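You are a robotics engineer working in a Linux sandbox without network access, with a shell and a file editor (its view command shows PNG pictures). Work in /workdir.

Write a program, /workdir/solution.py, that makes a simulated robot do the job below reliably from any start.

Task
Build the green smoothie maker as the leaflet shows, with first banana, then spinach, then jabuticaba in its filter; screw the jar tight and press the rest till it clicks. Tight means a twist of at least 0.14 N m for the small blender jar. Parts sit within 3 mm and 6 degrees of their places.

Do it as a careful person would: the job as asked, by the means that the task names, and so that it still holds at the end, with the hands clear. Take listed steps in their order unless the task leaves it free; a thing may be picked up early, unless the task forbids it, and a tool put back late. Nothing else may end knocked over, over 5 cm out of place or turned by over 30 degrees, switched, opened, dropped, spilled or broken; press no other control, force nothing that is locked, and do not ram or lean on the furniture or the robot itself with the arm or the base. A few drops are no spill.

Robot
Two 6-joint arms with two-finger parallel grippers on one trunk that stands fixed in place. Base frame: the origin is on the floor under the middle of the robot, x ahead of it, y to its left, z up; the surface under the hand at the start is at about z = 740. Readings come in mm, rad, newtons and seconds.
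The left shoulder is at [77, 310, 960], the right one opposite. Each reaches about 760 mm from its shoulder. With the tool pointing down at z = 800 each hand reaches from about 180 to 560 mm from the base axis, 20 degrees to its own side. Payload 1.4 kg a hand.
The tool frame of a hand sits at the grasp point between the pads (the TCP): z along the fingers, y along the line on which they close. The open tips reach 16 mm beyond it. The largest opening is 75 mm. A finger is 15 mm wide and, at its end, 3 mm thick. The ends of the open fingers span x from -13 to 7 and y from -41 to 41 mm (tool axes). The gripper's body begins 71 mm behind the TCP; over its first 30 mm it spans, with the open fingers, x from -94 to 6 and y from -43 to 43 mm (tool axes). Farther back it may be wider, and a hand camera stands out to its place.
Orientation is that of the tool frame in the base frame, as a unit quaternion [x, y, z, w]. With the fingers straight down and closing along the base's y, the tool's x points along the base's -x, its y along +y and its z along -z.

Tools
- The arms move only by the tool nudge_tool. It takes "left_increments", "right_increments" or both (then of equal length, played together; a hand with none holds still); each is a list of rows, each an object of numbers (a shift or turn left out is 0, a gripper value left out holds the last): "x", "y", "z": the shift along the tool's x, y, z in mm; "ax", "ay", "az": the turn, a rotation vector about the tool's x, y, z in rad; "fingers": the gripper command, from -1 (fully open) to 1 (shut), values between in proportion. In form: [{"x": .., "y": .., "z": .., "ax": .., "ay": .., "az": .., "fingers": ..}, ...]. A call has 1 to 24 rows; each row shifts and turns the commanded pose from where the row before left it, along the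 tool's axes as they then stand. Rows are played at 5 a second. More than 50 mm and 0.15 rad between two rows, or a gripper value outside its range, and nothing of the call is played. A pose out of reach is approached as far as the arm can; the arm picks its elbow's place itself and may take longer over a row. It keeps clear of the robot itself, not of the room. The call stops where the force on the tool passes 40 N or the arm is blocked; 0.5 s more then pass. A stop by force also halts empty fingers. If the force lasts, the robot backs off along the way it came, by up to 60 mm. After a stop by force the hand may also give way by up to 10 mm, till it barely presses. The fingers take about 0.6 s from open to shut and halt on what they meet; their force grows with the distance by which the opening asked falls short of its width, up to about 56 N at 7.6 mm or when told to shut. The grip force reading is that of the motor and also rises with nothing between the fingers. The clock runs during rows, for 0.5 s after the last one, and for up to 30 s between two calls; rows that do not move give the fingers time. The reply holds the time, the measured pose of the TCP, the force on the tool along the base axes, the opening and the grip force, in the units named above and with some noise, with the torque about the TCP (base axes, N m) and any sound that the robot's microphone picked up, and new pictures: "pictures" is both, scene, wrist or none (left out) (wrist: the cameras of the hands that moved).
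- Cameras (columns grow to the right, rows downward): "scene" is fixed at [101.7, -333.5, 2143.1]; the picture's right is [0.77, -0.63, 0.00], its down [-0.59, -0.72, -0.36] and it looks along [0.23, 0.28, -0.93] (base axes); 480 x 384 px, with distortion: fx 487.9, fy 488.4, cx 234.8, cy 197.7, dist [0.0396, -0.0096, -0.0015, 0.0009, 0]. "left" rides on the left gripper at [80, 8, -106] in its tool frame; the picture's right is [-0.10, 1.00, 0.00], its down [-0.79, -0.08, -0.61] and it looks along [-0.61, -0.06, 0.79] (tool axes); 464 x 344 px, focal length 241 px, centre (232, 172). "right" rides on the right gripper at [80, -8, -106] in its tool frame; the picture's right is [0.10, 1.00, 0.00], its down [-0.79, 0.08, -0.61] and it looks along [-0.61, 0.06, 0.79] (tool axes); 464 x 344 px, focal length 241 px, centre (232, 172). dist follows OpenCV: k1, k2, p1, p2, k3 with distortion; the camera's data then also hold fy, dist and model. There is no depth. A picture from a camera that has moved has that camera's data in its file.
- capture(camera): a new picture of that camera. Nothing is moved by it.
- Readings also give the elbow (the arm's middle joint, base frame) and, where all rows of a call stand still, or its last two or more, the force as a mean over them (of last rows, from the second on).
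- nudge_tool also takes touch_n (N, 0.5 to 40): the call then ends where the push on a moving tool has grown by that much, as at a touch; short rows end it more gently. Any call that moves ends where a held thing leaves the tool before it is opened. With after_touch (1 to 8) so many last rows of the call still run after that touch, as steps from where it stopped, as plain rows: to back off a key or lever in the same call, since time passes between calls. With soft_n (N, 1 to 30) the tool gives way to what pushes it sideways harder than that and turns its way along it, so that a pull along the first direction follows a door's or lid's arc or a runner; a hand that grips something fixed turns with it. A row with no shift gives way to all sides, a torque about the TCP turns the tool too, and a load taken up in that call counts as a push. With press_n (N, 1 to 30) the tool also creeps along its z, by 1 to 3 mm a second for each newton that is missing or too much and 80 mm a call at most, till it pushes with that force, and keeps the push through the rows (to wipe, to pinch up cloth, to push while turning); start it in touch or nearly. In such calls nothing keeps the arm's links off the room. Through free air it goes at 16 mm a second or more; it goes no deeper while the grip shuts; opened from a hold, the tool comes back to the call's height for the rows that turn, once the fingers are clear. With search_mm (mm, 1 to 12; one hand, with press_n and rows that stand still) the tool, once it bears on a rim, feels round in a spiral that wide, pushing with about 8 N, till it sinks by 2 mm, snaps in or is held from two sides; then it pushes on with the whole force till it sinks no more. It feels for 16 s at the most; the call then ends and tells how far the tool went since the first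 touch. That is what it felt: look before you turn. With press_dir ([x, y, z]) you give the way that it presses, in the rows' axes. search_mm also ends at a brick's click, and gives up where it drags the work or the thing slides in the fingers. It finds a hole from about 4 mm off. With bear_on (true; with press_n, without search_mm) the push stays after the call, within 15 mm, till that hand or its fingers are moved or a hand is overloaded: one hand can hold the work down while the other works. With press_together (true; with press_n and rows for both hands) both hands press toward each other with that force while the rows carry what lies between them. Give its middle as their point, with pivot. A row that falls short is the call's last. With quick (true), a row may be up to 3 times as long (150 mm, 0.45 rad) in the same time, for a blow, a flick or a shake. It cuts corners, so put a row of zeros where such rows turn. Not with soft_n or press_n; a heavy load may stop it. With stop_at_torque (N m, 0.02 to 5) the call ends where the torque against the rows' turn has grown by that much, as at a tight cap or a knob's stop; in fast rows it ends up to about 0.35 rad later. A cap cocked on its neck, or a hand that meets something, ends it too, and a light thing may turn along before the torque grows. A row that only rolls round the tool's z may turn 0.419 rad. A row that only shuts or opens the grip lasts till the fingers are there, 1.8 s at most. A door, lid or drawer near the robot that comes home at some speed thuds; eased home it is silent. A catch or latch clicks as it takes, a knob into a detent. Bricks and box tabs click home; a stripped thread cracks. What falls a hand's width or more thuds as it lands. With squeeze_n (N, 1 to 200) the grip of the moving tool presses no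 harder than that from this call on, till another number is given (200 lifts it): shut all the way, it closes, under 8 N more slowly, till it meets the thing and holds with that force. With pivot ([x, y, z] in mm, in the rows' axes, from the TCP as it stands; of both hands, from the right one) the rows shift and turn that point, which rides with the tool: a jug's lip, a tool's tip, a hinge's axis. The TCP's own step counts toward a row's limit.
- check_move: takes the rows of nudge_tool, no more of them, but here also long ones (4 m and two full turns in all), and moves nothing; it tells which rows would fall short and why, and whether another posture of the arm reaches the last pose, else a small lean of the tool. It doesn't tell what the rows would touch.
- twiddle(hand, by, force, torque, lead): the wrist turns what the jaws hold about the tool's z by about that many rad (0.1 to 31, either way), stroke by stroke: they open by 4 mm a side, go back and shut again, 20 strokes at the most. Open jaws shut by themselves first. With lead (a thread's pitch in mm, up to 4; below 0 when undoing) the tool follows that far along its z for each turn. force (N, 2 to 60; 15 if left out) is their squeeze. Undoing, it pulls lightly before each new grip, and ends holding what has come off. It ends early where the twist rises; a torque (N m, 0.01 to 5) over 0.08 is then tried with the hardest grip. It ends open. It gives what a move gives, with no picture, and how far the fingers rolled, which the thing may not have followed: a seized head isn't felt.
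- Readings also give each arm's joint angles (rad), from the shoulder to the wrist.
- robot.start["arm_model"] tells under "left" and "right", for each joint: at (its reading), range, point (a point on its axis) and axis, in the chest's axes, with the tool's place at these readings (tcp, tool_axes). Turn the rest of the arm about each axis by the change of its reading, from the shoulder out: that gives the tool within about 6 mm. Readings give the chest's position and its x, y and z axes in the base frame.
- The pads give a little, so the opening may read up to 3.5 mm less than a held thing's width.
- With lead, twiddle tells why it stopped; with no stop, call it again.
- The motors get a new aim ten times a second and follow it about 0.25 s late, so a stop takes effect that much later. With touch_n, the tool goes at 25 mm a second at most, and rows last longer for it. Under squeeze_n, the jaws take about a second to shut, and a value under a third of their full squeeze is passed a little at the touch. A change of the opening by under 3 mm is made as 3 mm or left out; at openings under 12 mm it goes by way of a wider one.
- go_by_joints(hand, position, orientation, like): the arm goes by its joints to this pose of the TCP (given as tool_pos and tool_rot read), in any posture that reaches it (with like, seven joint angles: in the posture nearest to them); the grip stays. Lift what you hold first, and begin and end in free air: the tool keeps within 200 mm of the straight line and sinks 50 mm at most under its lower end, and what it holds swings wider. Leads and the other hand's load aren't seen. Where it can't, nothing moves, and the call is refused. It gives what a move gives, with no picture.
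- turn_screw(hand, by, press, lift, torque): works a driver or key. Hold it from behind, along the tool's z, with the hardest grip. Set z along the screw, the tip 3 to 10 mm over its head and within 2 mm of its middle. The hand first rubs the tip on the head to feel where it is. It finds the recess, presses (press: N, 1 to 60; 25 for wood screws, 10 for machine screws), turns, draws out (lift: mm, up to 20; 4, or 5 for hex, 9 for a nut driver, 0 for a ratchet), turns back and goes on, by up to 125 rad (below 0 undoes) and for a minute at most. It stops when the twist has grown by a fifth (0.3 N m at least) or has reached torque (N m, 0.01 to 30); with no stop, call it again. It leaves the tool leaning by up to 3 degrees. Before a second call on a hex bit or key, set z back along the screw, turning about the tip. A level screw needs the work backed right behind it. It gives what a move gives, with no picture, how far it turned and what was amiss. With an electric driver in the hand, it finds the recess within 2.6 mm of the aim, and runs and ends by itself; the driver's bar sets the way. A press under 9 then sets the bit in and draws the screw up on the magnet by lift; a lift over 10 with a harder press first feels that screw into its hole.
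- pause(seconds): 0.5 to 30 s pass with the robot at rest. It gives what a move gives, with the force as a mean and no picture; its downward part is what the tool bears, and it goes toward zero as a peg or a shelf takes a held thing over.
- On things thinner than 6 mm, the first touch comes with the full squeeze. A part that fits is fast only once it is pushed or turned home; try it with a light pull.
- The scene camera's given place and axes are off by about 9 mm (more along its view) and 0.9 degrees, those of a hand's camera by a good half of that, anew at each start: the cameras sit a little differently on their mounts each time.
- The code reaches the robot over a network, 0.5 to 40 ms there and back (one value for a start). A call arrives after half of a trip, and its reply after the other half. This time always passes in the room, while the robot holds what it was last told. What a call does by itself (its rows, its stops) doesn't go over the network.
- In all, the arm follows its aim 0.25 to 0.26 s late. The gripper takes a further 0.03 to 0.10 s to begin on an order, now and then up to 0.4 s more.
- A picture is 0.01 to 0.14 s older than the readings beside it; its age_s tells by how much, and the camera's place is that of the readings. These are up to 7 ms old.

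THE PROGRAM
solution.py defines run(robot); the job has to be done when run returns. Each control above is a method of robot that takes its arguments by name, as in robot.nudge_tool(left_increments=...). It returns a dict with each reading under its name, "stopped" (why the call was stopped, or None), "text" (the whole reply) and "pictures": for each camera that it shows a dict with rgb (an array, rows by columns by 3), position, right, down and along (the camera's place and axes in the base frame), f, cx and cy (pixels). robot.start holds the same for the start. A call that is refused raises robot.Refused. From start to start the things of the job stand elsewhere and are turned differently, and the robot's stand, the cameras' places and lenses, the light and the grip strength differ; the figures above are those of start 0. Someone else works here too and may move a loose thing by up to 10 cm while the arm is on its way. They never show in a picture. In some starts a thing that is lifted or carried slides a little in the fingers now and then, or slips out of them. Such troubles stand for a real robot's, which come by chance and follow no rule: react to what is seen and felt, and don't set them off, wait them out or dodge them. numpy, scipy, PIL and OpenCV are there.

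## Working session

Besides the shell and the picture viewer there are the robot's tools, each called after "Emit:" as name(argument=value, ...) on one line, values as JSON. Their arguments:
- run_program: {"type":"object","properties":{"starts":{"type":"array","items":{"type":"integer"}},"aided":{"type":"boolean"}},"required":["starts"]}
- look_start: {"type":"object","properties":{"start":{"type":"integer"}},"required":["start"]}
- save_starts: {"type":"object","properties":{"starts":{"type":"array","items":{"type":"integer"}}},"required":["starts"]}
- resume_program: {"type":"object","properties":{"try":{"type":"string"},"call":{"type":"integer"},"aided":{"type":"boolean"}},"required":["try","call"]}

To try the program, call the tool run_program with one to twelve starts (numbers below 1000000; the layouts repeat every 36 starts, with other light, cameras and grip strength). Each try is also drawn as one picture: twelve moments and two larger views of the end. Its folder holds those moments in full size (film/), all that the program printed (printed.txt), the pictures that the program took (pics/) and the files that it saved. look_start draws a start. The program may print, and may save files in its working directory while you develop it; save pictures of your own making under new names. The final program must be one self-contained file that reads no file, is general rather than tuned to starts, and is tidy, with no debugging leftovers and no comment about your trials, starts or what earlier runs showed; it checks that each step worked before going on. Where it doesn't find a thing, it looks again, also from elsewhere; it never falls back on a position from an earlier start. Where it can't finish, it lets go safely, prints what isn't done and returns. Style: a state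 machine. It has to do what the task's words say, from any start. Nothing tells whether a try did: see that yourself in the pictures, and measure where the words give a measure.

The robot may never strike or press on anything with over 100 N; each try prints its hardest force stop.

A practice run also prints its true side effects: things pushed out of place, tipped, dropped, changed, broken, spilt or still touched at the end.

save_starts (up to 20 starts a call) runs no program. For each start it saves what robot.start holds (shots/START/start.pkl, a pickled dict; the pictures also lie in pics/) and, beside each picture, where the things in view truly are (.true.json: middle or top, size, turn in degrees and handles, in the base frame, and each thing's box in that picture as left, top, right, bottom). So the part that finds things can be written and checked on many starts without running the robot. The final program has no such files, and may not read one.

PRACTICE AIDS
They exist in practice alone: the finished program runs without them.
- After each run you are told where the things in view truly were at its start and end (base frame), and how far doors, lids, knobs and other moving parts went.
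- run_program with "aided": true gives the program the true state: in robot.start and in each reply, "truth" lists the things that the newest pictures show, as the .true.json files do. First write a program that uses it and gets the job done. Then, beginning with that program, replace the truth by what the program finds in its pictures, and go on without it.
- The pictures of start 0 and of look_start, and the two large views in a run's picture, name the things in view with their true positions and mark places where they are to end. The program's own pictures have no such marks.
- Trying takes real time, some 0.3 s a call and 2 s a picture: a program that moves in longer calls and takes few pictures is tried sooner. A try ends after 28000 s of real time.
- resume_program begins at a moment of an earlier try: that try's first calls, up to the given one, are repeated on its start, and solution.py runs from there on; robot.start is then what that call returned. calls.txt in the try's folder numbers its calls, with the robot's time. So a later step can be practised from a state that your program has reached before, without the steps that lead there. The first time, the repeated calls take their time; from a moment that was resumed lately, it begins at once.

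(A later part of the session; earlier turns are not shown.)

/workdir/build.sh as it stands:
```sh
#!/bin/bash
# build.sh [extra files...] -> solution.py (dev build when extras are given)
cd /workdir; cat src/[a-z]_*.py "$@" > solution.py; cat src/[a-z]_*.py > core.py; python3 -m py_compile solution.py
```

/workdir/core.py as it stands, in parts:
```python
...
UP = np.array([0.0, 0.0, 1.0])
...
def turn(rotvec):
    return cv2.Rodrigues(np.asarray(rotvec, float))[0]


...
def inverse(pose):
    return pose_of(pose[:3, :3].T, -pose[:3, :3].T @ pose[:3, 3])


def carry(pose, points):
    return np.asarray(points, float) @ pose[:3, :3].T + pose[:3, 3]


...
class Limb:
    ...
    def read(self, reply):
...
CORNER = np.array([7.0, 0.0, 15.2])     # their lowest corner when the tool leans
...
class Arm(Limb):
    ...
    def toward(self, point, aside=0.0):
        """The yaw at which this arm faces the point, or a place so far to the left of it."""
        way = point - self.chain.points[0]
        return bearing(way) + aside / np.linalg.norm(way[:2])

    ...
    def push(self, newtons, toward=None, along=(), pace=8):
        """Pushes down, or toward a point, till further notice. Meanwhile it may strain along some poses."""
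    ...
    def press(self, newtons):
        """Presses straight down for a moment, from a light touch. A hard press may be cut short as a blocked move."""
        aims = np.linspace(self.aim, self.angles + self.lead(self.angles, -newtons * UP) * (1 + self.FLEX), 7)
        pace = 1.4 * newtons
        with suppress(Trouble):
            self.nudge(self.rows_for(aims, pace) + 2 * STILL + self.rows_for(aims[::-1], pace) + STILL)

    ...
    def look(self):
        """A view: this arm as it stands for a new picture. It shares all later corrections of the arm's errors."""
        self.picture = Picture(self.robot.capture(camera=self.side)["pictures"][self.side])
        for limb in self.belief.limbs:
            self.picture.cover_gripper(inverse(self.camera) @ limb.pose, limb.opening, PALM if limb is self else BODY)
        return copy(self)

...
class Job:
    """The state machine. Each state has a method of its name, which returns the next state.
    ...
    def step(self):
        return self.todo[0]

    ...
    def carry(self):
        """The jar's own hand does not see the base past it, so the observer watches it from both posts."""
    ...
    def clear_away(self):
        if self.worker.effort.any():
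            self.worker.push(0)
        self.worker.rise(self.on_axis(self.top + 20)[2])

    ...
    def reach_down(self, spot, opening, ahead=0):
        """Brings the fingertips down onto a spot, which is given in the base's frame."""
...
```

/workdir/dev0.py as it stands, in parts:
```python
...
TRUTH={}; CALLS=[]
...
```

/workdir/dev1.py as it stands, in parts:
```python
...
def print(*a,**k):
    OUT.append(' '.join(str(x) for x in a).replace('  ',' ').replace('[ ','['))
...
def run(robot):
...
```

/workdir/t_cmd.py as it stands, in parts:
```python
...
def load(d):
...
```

```bash
cd /workdir && grep -B8 -A16 "left the tool" runs/062_start1457/log.txt | cut -c1-160 | head -34; grep -B8 -A6 "TRUTH moved jar" runs/062_start1458/log.txt | cut -c1-160
```

```text
== GRASP jar #336 t479 try0
  grip swing 0.21 pitch 56 aside 47 place swing -0.21
  jar est [553. -241.4 747.8] tilt 0.1 | err [-2.6 0.6 -0.2] true tilt 0 yaw -92
 look112 #339 r: jar 0.45(2)
 look113 #341 r: jar 0.42
 look114 #343 r: jar 0.42
  settle [1.8 -0.  3.5] -> [-0.5 -0.4 0.7] 1
  #345 t493 r {'squeeze_n': 200} f [-0.4 -0.2 -0.2] w 4.8 gf 49.4 | 
  #347 t497 r f [-0.4 -0.4 0.2] w 0.0 gf 38.1 | stopped in row 6 (right hand): the held thing left the tool; the commanded pose is now the measured one
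grasp: the right arm fell short: stopped in row 6 (right hand): the held thing left the tool; the commanded pose is now the measured one
== RECOVER jar #347 t497 try1
== SEEK jar #353 t508 try1
 look115 #356 r: cap 0.60
 look116 #359 r: base 0.66(2)
 look117 #362 r: filt 0.62(2) cap 0.61
 look118 #365 r: base 0.67 cap 0.61
  search jar 4 True err [-1.3 -1.5 -1. ] 
== LOCATE jar #365 t523 try1
 look119 #368 l: base 0.73 coll 0.82
 look120 #369 l:
 look121 #370 r: base 0.72 coll 0.82 base 0.73 coll 0.69
  bearing base near 0 -> -178 true -180.0
 look122 #373 r: base 0.72 jar 0.39 cap 0.64
  bearing jar near 0 -> -91 true -91.0
== GRASP jar #373 t535 try1
  grip swing 0.42 pitch 56 aside 47 place swing -0.17
  bearing jar near 0 -> -87 true -89.0
== GRASP jar #298 t429 try0
  grip swing 0.30 pitch 60 aside 47 place swing -0.30
  jar est [550.1 -223.3 748.3] tilt 0.3 | err [0.4 -3.3 0.3] true tilt 0 yaw -89
 look103 #301 r: jar 0.28(5)
 look104 #303 r: jar 0.43
 look105 #305 r: jar 0.34/0.39
  settle [-0.5 -1.8 2.8] -> [-0.6 0.4 -1.8] 3
!! TRUTH moved jar [549.7 -220.  748. ] -> [546. -223. 750.] tilt 2 yaw -93.0
  #309 t447 r {'squeeze_n': 200} f [-1. -0.3 0.7] w 6.7 gf 51.0 | 
 look106 #313 r: jar 0.47(3)
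  in hand [128.1 -36.8 76.7] axis [-49.7 -4.4 -28.2]
  jar est [557.2 -222.8 796.3] tilt 2.6 | err [3.8 -1.8 0.3] true tilt 4 yaw -94
== CARRY jar #313 t453 try0
 look107 #316 l: base 0.60(2) coll 0.87
```

```bash
cd /workdir && python3 - <<'E'
import pickle,numpy as np
for r,a,b in (('062_start1457',330,385),):
    L=pickle.load(open('runs/%s/looks.pkl'%r,'rb')); last=None
    for l in L:
        t=l['truth'].get('jar')
        if t and a<l['call']<b and t['centre']!=last: print(r,l['call'],t['centre'],t['tilt'],t['yaw']); last=t['centre']
    for c in pickle.load(open('runs/%s/calls.pkl'%r,'rb')):
        if 344<c[0]<349: print(c[0],c[3]['right_tool_pos'],len(c[2].get('right_increments',[])))
E
grep -h "squeeze_n': 200" -B0 runs/06[12]*/log.txt | awk '{print $(NF-3)}' | sort -n | uniq -c | tr '\n' ' '
```

```text
062_start1457 331 [555.0, -261.0, 823.0] 0 -92.0
062_start1457 356 [548.0, -224.0, 823.0] 0 -91.0
345 [532.7, -199.1, 893.6] 3
346 [534.5, -196.3, 897.0] 8
347 [546.9, -193.8, 947.4] 9
348 [546.9, -193.9, 947.6] 4
      1 4.7 awk: cmd. line:1: (FILENAME=- FNR=2) fatal: attempt to access field -2
```

```bash
cd /workdir && ls start0/pics; python3 - <<'E'
import pickle,cv2,numpy as np
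L=pickle.load(open('runs/060_start389/looks.pkl','rb'))
im=cv2.rotate(L[14]['pic']['rgb'][:,:,::-1].copy(),cv2.ROTATE_180)[160:344,30:330]
cv2.imwrite('v.png',cv2.resize(im,None,fx=4.2,fy=4.2,interpolation=cv2.INTER_CUBIC))
E
```

```text
000_left.json
000_left.png
000_right.json
000_right.png
000_scene.json
000_scene.png
```

View /workdir/runs/062_start1461/film.png

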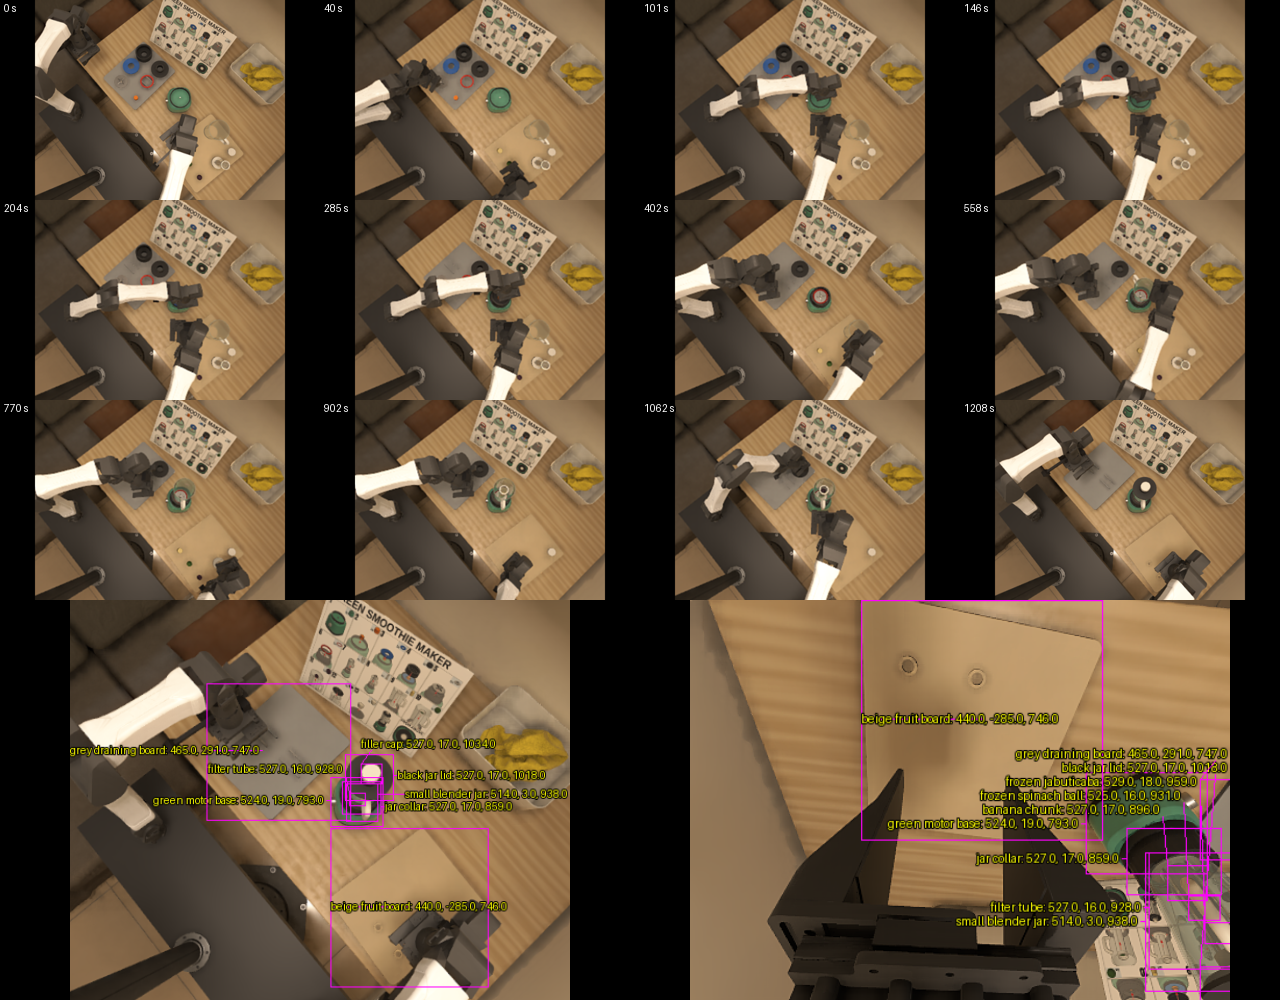

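View /workdir/v.png

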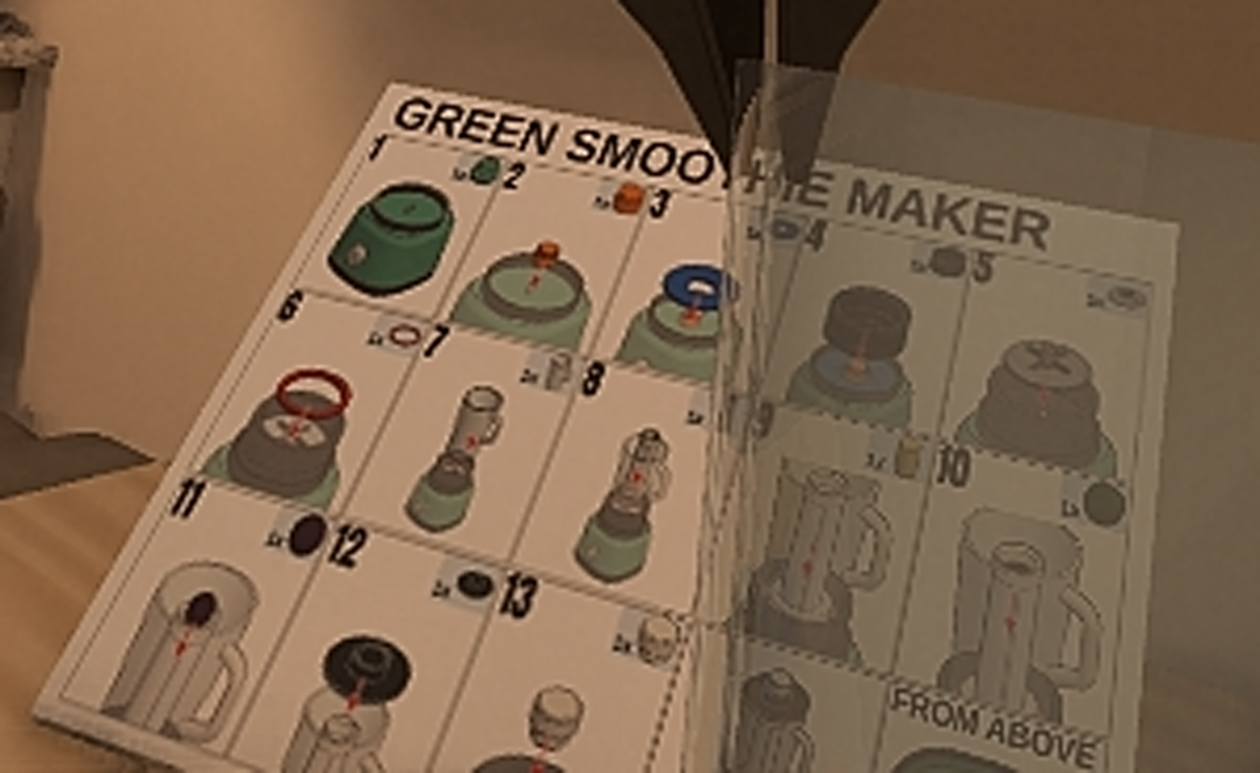

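```bash
cd /workdir && ls runs/007*/pics | head -30; ls v | head -30; python3 -c "
import json; d=json.load(open('shots/0/pics/000_scene.true.json')) if __import__('os').path.exists('shots/0/pics/000_scene.true.json') else None
print(str(d)[:900])"
```

```text
000_left.json
000_left.png
000_right.json
000_right.png
000_scene.json
000_scene.png
003_left.json
003_left.png
005_left.json
005_left.png
008_left.json
008_left.png
010_left.json
010_left.png
012_left.json
012_left.png
014_left.json
014_left.png
017_left.json
017_left.png
019_left.json
019_left.png
021_left.json
021_left.png
023_left.json
023_left.png
026_left.json
026_left.png
028_left.json
028_left.png
M1.pkl
a.png
b.png
c.png
cal.txt
ims.pkl
m0.png
m1.png
m1.txt
m2.png
m2.txt
mean_left.png
mean_right.png
survey1.pkl
survey3.pkl
survey5.pkl
survey6.pkl
survey7.pkl
survey9.pkl
{'time_s': 0.0, 'things': [{'name': 'green motor base', 'centre': [550.0, 0.0, 793.0], 'size': [136.0, 144.0, 106.0], 'yaw': -57.0, 'tilt': 0, 'foot_top_z': [740.0, 846.0], 'box': [250, 162, 298, 209]}, {'name': 'jar pad', 'centre': [435.0, 355.0, 758.0], 'size': [100.0, 100.0, 6.0], 'yaw': -92.0, 'tilt': 0, 'foot_top_z': [755.0, 761.0], 'box': [156, 119, 187, 148]}, {'name': 'impeller plate', 'centre': [326.0, 335.0, 759.0], 'size': [80.0, 80.0, 22.0], 'yaw': -92.0, 'tilt': 0, 'foot_top_z': [748.0, 770.0], 'box': [135, 147, 161, 171]}, {'name': 'gasket', 'centre': [430.0, 221.0, 757.0], 'size': [80.0, 80.0, 4.0], 'yaw': -92.0, 'tilt': 0, 'foot_top_z': [755.0, 759.0], 'box': [184, 152, 210, 176]}, {'name': 'filter tube', 'centre': [471.0, -379.0, 817.0], 'size': [61.0, 61.0, 139.0], 'yaw': -85.0, 'tilt': 0, 'foot_top_z': [748.0, 887.0], 'box': [331, 290, 362, 318]}, {'name': 'banana chun
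```

```bash
cd /workdir && for r in 019 020 021 022 023 033 034 035; do for d in runs/${r}_*; do echo "$d: $(grep -i -h -E 'press|push|heard' $d/printed.txt $d/log.txt 2>/dev/null | cut -c1-70 | head -5 | tr '\n' '|')"; done; done | cut -c1-380; grep -n "== LOCATE" runs/061_start754/log.txt | tr '\n' ' '
```

```text
runs/019_start1: 
runs/019_start2: 
runs/020_start1: push 18 [0.4, -0.15, 18.2] z 854.4|push 8 [-2.99, 1.97, 6.94] z 872.8|push 14 [-2.67, 2.03, 12.93] z 869.4|push 20 [-0.85, 0.81, 20.11] z 865.8|push 23 [0.55, -0.13, 24.1] z 863.1|
runs/021_start1:   #44 t62 l {} f [-1.3 -0.6 16. ] tq [-0.01, -0.03, -0.02] w 24.6 gf 3|push 18 [-1.67, 0.47, 15.7] z 847.8|push 8 [2.99, -1.44, 9.17] z 869.7|push 14 [-0.77, 0.18, 14.48] z 866.9|  #118 t175 l {} f [0.  0. 20.4] tq [-0.06, 0.17, -0.01] w 46.5 gf 0.0|
runs/022_start1: push 8 [-2.73, 0.99, 5.66] z 881.1|push 14 [-0.91, 0.75, 13.55] z 878.3|push 20 [-0.7, 0.36, 18.51] z 875.5|push 23 [-0.4, 0.4, 21.5] z 872.0|
runs/023_start1: 
runs/033_start1: 
runs/034_start1: 
runs/035_start1: MARK filter pressed 477|  #507 t774 r {} f [2.  0.5 -0.8] tq [-0.02, -0.01, 0.0] w 41.9 gf 0.1|
26:== LOCATE clutch #28 t41 try0 60:== LOCATE pad #66 t123 try0 93:== LOCATE collar #103 t168 try0 146:== LOCATE impeller #171 t264 try0 178:== LOCATE gasket #206 t311 try0 211:== LOCATE jar #238 t349 try0 305:== LOCATE filter #446 t716 try0 340:== LOCATE banana #484 t772 try0 375:== LOCATE spinach #530 t840 try0 406:== LOCATE jabuticaba #562 t882 try0 437:== LOCATE lid #594 t926 try0 484:== LOCATE cap #672 t1039 try0 
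```

```bash
cd /workdir && cat > x_click.py <<'E'
STOP_AT='LOCATE banana'
def experiment(job):
    adv=Job.advance
    def advance(job):
        n=job.step.name; arm=job.worker
        spot={'pad':((0,0,6),56),'impeller':((0,0,44),5),'gasket':((35,0,30),3),'filter':((0,0,165),36)}.get(n)
        if spot:
            p=np.array(spot[0],float)
            if n=='gasket': p[:2]=(turn((arm.toward(job.base.foot)-job.base.yaw)*UP)@p)[:2]*.93
            job.reach_down(p,spot[1]); arm.push(3); job.observer.look(); print('TEST',n,'tip',carry(inverse(job.base.pose),carry(arm.pose,CORNER)),TRUTH[n]['foot_top_z'])
            for f in (10,16,22,26,30)[:5 if n!='gasket' else 4]:
                arm.press(f); job.observer.look(); print('TEST',n,f,job.belief.sounds,TRUTH[n]['foot_top_z'],TRUTH[n]['tilt'],TRUTH[n]['call'])
            job.clear_away()
        return adv(job)
    Job.advance=advance
    job.run()
E
./build.sh dev1.py x_click.py
```

```text
(no output)
```

Emit:
run_program(starts=[754], aided=true)

```text
start 754: the program ran to its end; ended at 1102 s after 708 calls; force stops 1, the hardest at 40 N; side effects: none; picture: runs/063_start754/film.png
truly, at the start (base frame, mm): green motor base middle [533.0, 48.0, 793.0], turned -56.0 degrees; jar pad middle [446.0, 394.0, 758.0], turned -92.0 degrees; impeller plate middle [337.0, 374.0, 759.0], turned -92.0 degrees; gasket middle [441.0, 260.0, 757.0], turned -92.0 degrees; filter tube middle [460.0, -383.0, 817.0], turned -96.0 degrees; banana chunk middle [353.0, -201.0, 768.0], turned -96.0 degrees; frozen spinach ball middle [344.0, -286.0, 764.0], turned -96.0 degrees; frozen jabuticaba middle [336.0, -370.0, 763.0], turned -96.0 degrees; drive clutch middle [325.0, 239.0, 756.0],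 turned -92.0 degrees; jar collar middle [554.0, 390.0, 769.0], turned -92.0 degrees; small blender jar middle [552.0, -266.0, 823.0], turned -96.0 degrees; black jar lid middle [548.0, 255.0, 761.0], turned -92.0 degrees; filler cap middle [554.0, -393.0, 762.0], turned -96.0 degrees; grey draining board middle [443.0, 325.0, 747.0], turned -92.0 degrees; beige fruit board middle [449.0, -296.0, 746.0], turned -96.0 degrees
truly, at the end (base frame, mm): green motor base middle [533.0, 48.0, 793.0], turned -56.0 degrees; impeller plate middle [536.0, 51.0, 865.0], turned -144.0 degrees; gasket middle [537.0, 50.0, 860.0], turned -122.0 degrees; filter tube middle [538.0, 50.0, 927.0], turned -44.0 degrees; banana chunk middle [353.0, -201.0, 768.0], turned -96.0 degrees; frozen spinach ball middle [344.0, -286.0, 764.0], turned -96.0 degrees; frozen jabuticaba middle [336.0, -370.0, 763.0], turned -96.0 degrees; jar collar middle [537.0, 50.0, 859.0], turned -138.0 degrees; small blender jar middle [545.0, 33.0, 937.0], turned -63.0 degrees; black jar lid middle [548.0, 255.0, 761.0], turned -92.0 degrees; filler cap middle [554.0, -393.0, 762.0], turned -96.0 degrees; grey draining board middle [443.0, 325.0, 747.0], turned -92.0 degrees; blender leaflet middle [799.0, 255.0, 873.0], turned -103.0 degrees
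```

```bash
cd /workdir; grep -E "^TEST|heard|stopped" runs/063_start754/log.txt | cut -c1-170
```

```text
  #90 t153 l f [-1.6 1.8 2.4] w 24.5 gf 40.4 | heard: snap
TEST pad tip [-4.  2.1 7.1] [832.0, 838.0]
TEST pad 10 [] [832.0, 838.0] 0 177
TEST pad 16 [] [832.0, 838.0] 0 179
TEST pad 22 [] [832.0, 838.0] 0 181
TEST pad 26 [] [832.0, 838.0] 0 183
  #184 t283 l f [-1.5 1.  4.2] w 55.6 gf 0.0 | stopped in row 8 (left hand): the arm was blocked (hand on something outside); the commanded pose is now the measured one
TEST pad 30 [] [832.0, 838.0] 0 185
  #253 t383 l f [0.5 0.3 3.2] w 42.3 gf 0.1 | heard: snap
TEST impeller tip [-3.9 -0.3 45.1] [854.0, 876.0]
TEST impeller 10 [] [854.0, 876.0] 0 321
TEST impeller 16 [] [854.0, 876.0] 0 323
TEST impeller 22 [] [854.0, 876.0] 0 325
TEST impeller 26 [] [854.0, 876.0] 0 327
  #328 t488 l f [-0.1 0.1 0.5] w 5.2 gf 0.2 | stopped in row 8 (left hand): the arm was blocked (hand on something outside); the commanded pose is now the measured one
TEST impeller 30 [] [854.0, 876.0] 0 329
TEST gasket tip [23.9 -11.5 27.9] [858.0, 862.0]
TEST gasket 10 [] [858.0, 862.0] 0 377
TEST gasket 16 [] [858.0, 862.0] 0 379
TEST gasket 22 [] [858.0, 862.0] 0 381
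  #382 t562 l f [1.6 -1.8 4.1] w 3.8 gf 0.0 | stopped in row 9 (left hand): the arm was blocked (hand on something outside); the commanded pose is now the measured one
TEST gasket 26 [] [858.0, 862.0] 0 383
  #460 t661 r f [-1.4 -0.8 1.7] w 4.5 gf 49.5 | heard: pop
  #564 t872 l f [1.3 -0.1 1.5] w 74.5 gf 0.1 | heard: snap
TEST filter tip [-2.2 -0.8 165.1] [858.0, 997.0]
TEST filter 10 [] [858.0, 997.0] 0 695
  #696 t1084 r f [-0.5 -1.  1.6] w 34.6 gf 0.2 | heard: pop stopped in row 8 (right hand): the force on the tool passed its limit at 40 N (the readings are from after the
TEST filter 16 ['pop'] [858.0, 999.0] 1 697
TEST filter 22 ['pop'] [857.0, 1000.0] 2 699
  #700 t1092 r f [-1.8 -1.8 -0.1] w 34.6 gf 0.0 | stopped in row 11 (right hand): the arm was blocked (hand on something outside); the commanded pose is now the measured 
TEST filter 26 ['pop'] [857.0, 1000.0] 2 701
  #702 t1094 r f [-5.3 -4.2 1.2] w 34.6 gf 0.1 | stopped in row 9 (right hand): the arm was blocked (hand on something outside); the commanded pose is now the measured on
TEST filter 30 ['pop'] [857.0, 1001.0] 4 703
```

```bash
cd /workdir; grep -h "squeeze_n': 3.5" runs/06[12]*/log.txt | sed 's/.*gf //' | awk '{print $1}' | sort -n | sed -n '1p;$p'; ./build.sh; awk 'length>120 {print FILENAME":"FNR": "length}' src/*.py | tr '\n' ' '; python3 - <<'E'
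import ast,re
src=open('core.py').read(); t=ast.parse(src)
names=set()
for n in ast.walk(t):
    if isinstance(n,(ast.FunctionDef,ast.ClassDef)): names.add(n.name)
    if isinstance(n,ast.Name) and isinstance(n.ctx,ast.Store): names.add(n.id)
    if isinstance(n,ast.Attribute) and isinstance(n.ctx,ast.Store): names.add(n.attr)
    if isinstance(n,ast.alias): names.add(n.asname or n.name)
    if isinstance(n,ast.arg): names.add(n.arg)
print([n for n in sorted(names) if len(re.findall(r'\b%s\b'%n,src))<2])
for f in ast.walk(t):
    if isinstance(f,ast.FunctionDef):
        st={n.id for n in ast.walk(f) if isinstance(n,ast.Name) and isinstance(n.ctx,ast.Store)}|{a.arg for a in f.args.args}
        ld={n.id for n in ast.walk(f) if isinstance(n,ast.Name) and isinstance(n.ctx,ast.Load)}
        if st-ld-{'_','self'}: print(f.name,st-ld)
E
awk 'length>120 {print}' src/*.py
```

```text
3.5
8.0
src/b_shapes.py:31: 127 src/b_shapes.py:85: 133 src/b_shapes.py:88: 129 src/b_shapes.py:94: 150 src/b_shapes.py:95: 132 src/c_vision.py:14: 123 src/c_vision.py:137: 124 src/d_belief.py:10: 126 src/d_belief.py:12: 126 src/d_belief.py:213: 126 src/d_belief.py:336: 130 src/e_arm.py:216: 126 src/e_arm.py:227: 123 src/e_arm.py:228: 121 src/f_job.py:182: 122 src/f_job.py:210: 123 src/f_job.py:296: 121 src/f_job.py:492: 124 src/f_job.py:512: 131 src/f_job.py:582: 122 src/f_job.py:593: 121 src/f_job.py:649: 121 src/f_job.py:668: 121 src/f_job.py:684: 123 src/f_job.py:757: 137 ['advance', 'check', 'finish', 'give_up', 'grasp', 'insert', 'locate', 'recover', 'refasten', 'regrip', 'release', 'screw', 'seek', 'survey', 'tamp', 'tighten']
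        self.skin = np.vstack([self.own[:0 if colour == "glass" else None]] + [(*a, *b) for a, b in zip(housing, housing[1:])])
    "collar": Shape("black", BOARD_Z, [(16.7, 0), (47.4, 0), (49.3, 2), (49.3, 42), (42.7, 42), (40.7, 40), (40.7, 16), (16.7, 16)]),
    "jar": Shape("glass", BOARD_Z, [(0, 0), (35.5, 0), (39, 3.5), (38.5, 25), (51, 150), (0, 150)], bulk=[(51, 150), (90, 132)]),
    "lid": Shape("black", BOARD_Z, [(17, 0), (43.7, 0), (47.8, 3.8), (47.8, 8), (52.7, 8), (52.7, 13), (23.9, 13), (23.9, 27), (18.2, 27), (17, 26)]),
    "cap": Shape("white", BOARD_Z, [(0, 0), (13.4, 0), (16.8, 1.7), (16.8, 12.2), (20.9, 12.2), (20.9, 26.3), (19.2, 28), (0, 28)]),
        "green": (-3, -2, -0.5), "purple": (2.5, 2.5, -0.5), "white": (-7, 7, 0), "glass": (-9, 9, 0), "bare": (2.5, 0, 0)}
            return sum(sign * sample(image, spots[:, None] + k * beside + normals[:, None] * (steps[:, None] - sign * span))
# The share of a part's edges that has to fit where it is expected, the same anywhere else, and the share that has its colour.
PALE_SHARES = {"glass": (0.24, 0.32, 0.4), "white": (0.28, 0.45, 0.4), "metal": (0.33, 0.5, 0.4), "yellow": (0.28, 0.39, 0.8)}
        others = [(other.shape, to_camera @ other.pose) for other in self.parts.values() if other.found and other is not part]
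            if (all(np.linalg.norm((other.foot - place)[:2]) > 0.7 * (other.shape.radius + part.shape.radius) for other in others)
        balls = np.vstack([HAND, [(x, sign * (half + y), z, radius) for x, y, z, radius in FINGER_BALLS for sign in (1, -1)]])
                    beyond = np.c_[np.linalg.norm(points[:, :2] - foot[:2], axis=1) - radius, points[:, 2] - foot[2] - top]
                    gaps = np.minimum(gaps, np.linalg.norm(np.maximum(beyond, 0), axis=1) + np.minimum(beyond.max(1), 0))
        """Both cameras look at the assembly. Tells whether the part was seen, or is held too deep in the jar for that."""
                    parts = [part for part in parts if part.pale or not self.belief.search(views[-1:], part, height_doubt)]
        """By how much the jar has to be turned for its handle to end a quarter turn from the knob, as in the leaflet."""
        points = self.on_axis(self.step.seat + 0.6 * self.part.shape.height) + np.array(list(product((-4, 0, 4), repeat=3)))
                return self.again(State.REGRIP if askew or self.tries % 3 == 2 else State.TAMP, f"the {part.name} has not clicked")
        ring = carry(part.local, self.step.wall * np.array([heading(k / 10) for k in range(63)]) + part.shape.height * UP)
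        arm.travel(self.over(self.top + 15 - self.off_seat(0)[2] - self.step.low), pace=15, opening=self.step.width + 15)
        poses = [turned_about(seat, -turned * UP) @ start for turned in np.linspace(0, angle, int(angle / 0.06) + 2)[1:]]
        """Runs the jar down its thread, and leaves the handle where it has room to go on beside a hand on the collar."""
        """The jar is tight when it stalls right after a fresh grip, or turns a loose collar along under the other hand."""
                    arm.go(*(shifted(arm.pose, up * UP - back * heading(arm.toward(tip))) for back, up in ((10, 10), (90, 40))), pace=10)
```

```bash
cd /workdir && ls && wc -l src/*.py solution.py && cat build.sh && awk 'length>120 {print FILENAME": "FNR": "length}' src/*.py
```

```text
V.pkl
V2.pkl
W.pkl
W2.pkl
__pycache__
ba.py
ba2.py
build.sh
cal.pkl
cams.pkl
cams2.pkl
cmd.pkl
core.py
crop.py
dbg.py
dev0.py
dev1.py
devlib.py
ed.py
errs.sh
finger.pkl
judge.py
lib0.py
mk.py
mock.py
mont.py
o1.txt
o2.txt
old
pics
plot.py
rep.sh
replay.py
runs
saved.py
shares.py
shots
show.py
show2.py
show3.py
show4.py
solution.py
src
start0
stop.py
stop2.py
t1.py
t2.py
t3.py
t4.py
t_at.py
t_ban.py
t_ban2.py
t_body.py
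t_body2.py
t_calls.py
t_cmd.py
t_cmd2.py
t_cmd3.py
t_coll.py
t_dir.py
t_el.py
t_false.py
t_fit.py
t_fit2.py
t_flex.py
t_fric.py
t_fruit.py
t_go.py
t_goes.py
t_hold.py
t_jar.py
t_pinch.py
t_pinch2.py
t_pop.py
t_post.py
t_rel.py
t_rel2.py
t_rimreach.py
t_rows.py
t_scr.sh
t_seq.py
t_slide.py
t_surv.py
t_trim.py
t_yaw.py
u1.py
u10.py
u11.py
u12.py
u13.py
u14.py
u15.py
u16.py
u17.py
u2.py
u20.py
u21.py
u22.py
u23.py
u24.py
u25.py
u26.py
u27.py
u28.py
u3.py
u30.py
u4.py
u5.py
u6.py
u7.py
u8.py
u9.py
up.py
v
v.png
v1.png
x1.py
x2.py
x3.py
x4.py
x_a.py
x_cap.py
x_click.py
x_fric.py
x_fruit.py
x_lid.py
x_p.py
x_pinch.py
x_pop.py
x_slip.py
x_slip2.py
x_slip3.py
x_trim.py
   140 src/a_geometry.py
    99 src/b_shapes.py
   180 src/c_vision.py
   362 src/d_belief.py
   282 src/e_arm.py
   778 src/f_job.py
  1841 solution.py
  3682 total
#!/bin/bash
# build.sh [extra files...] -> solution.py (dev build when extras are given)
cd /workdir; cat src/[a-z]_*.py "$@" > solution.py; cat src/[a-z]_*.py > core.py; python3 -m py_compile solution.py
src/b_shapes.py: 31: 127
src/b_shapes.py: 85: 133
src/b_shapes.py: 88: 129
src/b_shapes.py: 94: 150
src/b_shapes.py: 95: 132
src/c_vision.py: 14: 123
src/c_vision.py: 137: 124
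src/d_belief.py: 10: 126
src/d_belief.py: 12: 126
src/d_belief.py: 213: 126
src/d_belief.py: 336: 130
src/e_arm.py: 216: 126
src/e_arm.py: 227: 123
src/e_arm.py: 228: 121
src/f_job.py: 182: 122
src/f_job.py: 210: 123
src/f_job.py: 296: 121
src/f_job.py: 492: 124
src/f_job.py: 512: 131
src/f_job.py: 582: 122
src/f_job.py: 593: 121
src/f_job.py: 649: 121
src/f_job.py: 668: 121
src/f_job.py: 684: 123
src/f_job.py: 757: 137
```

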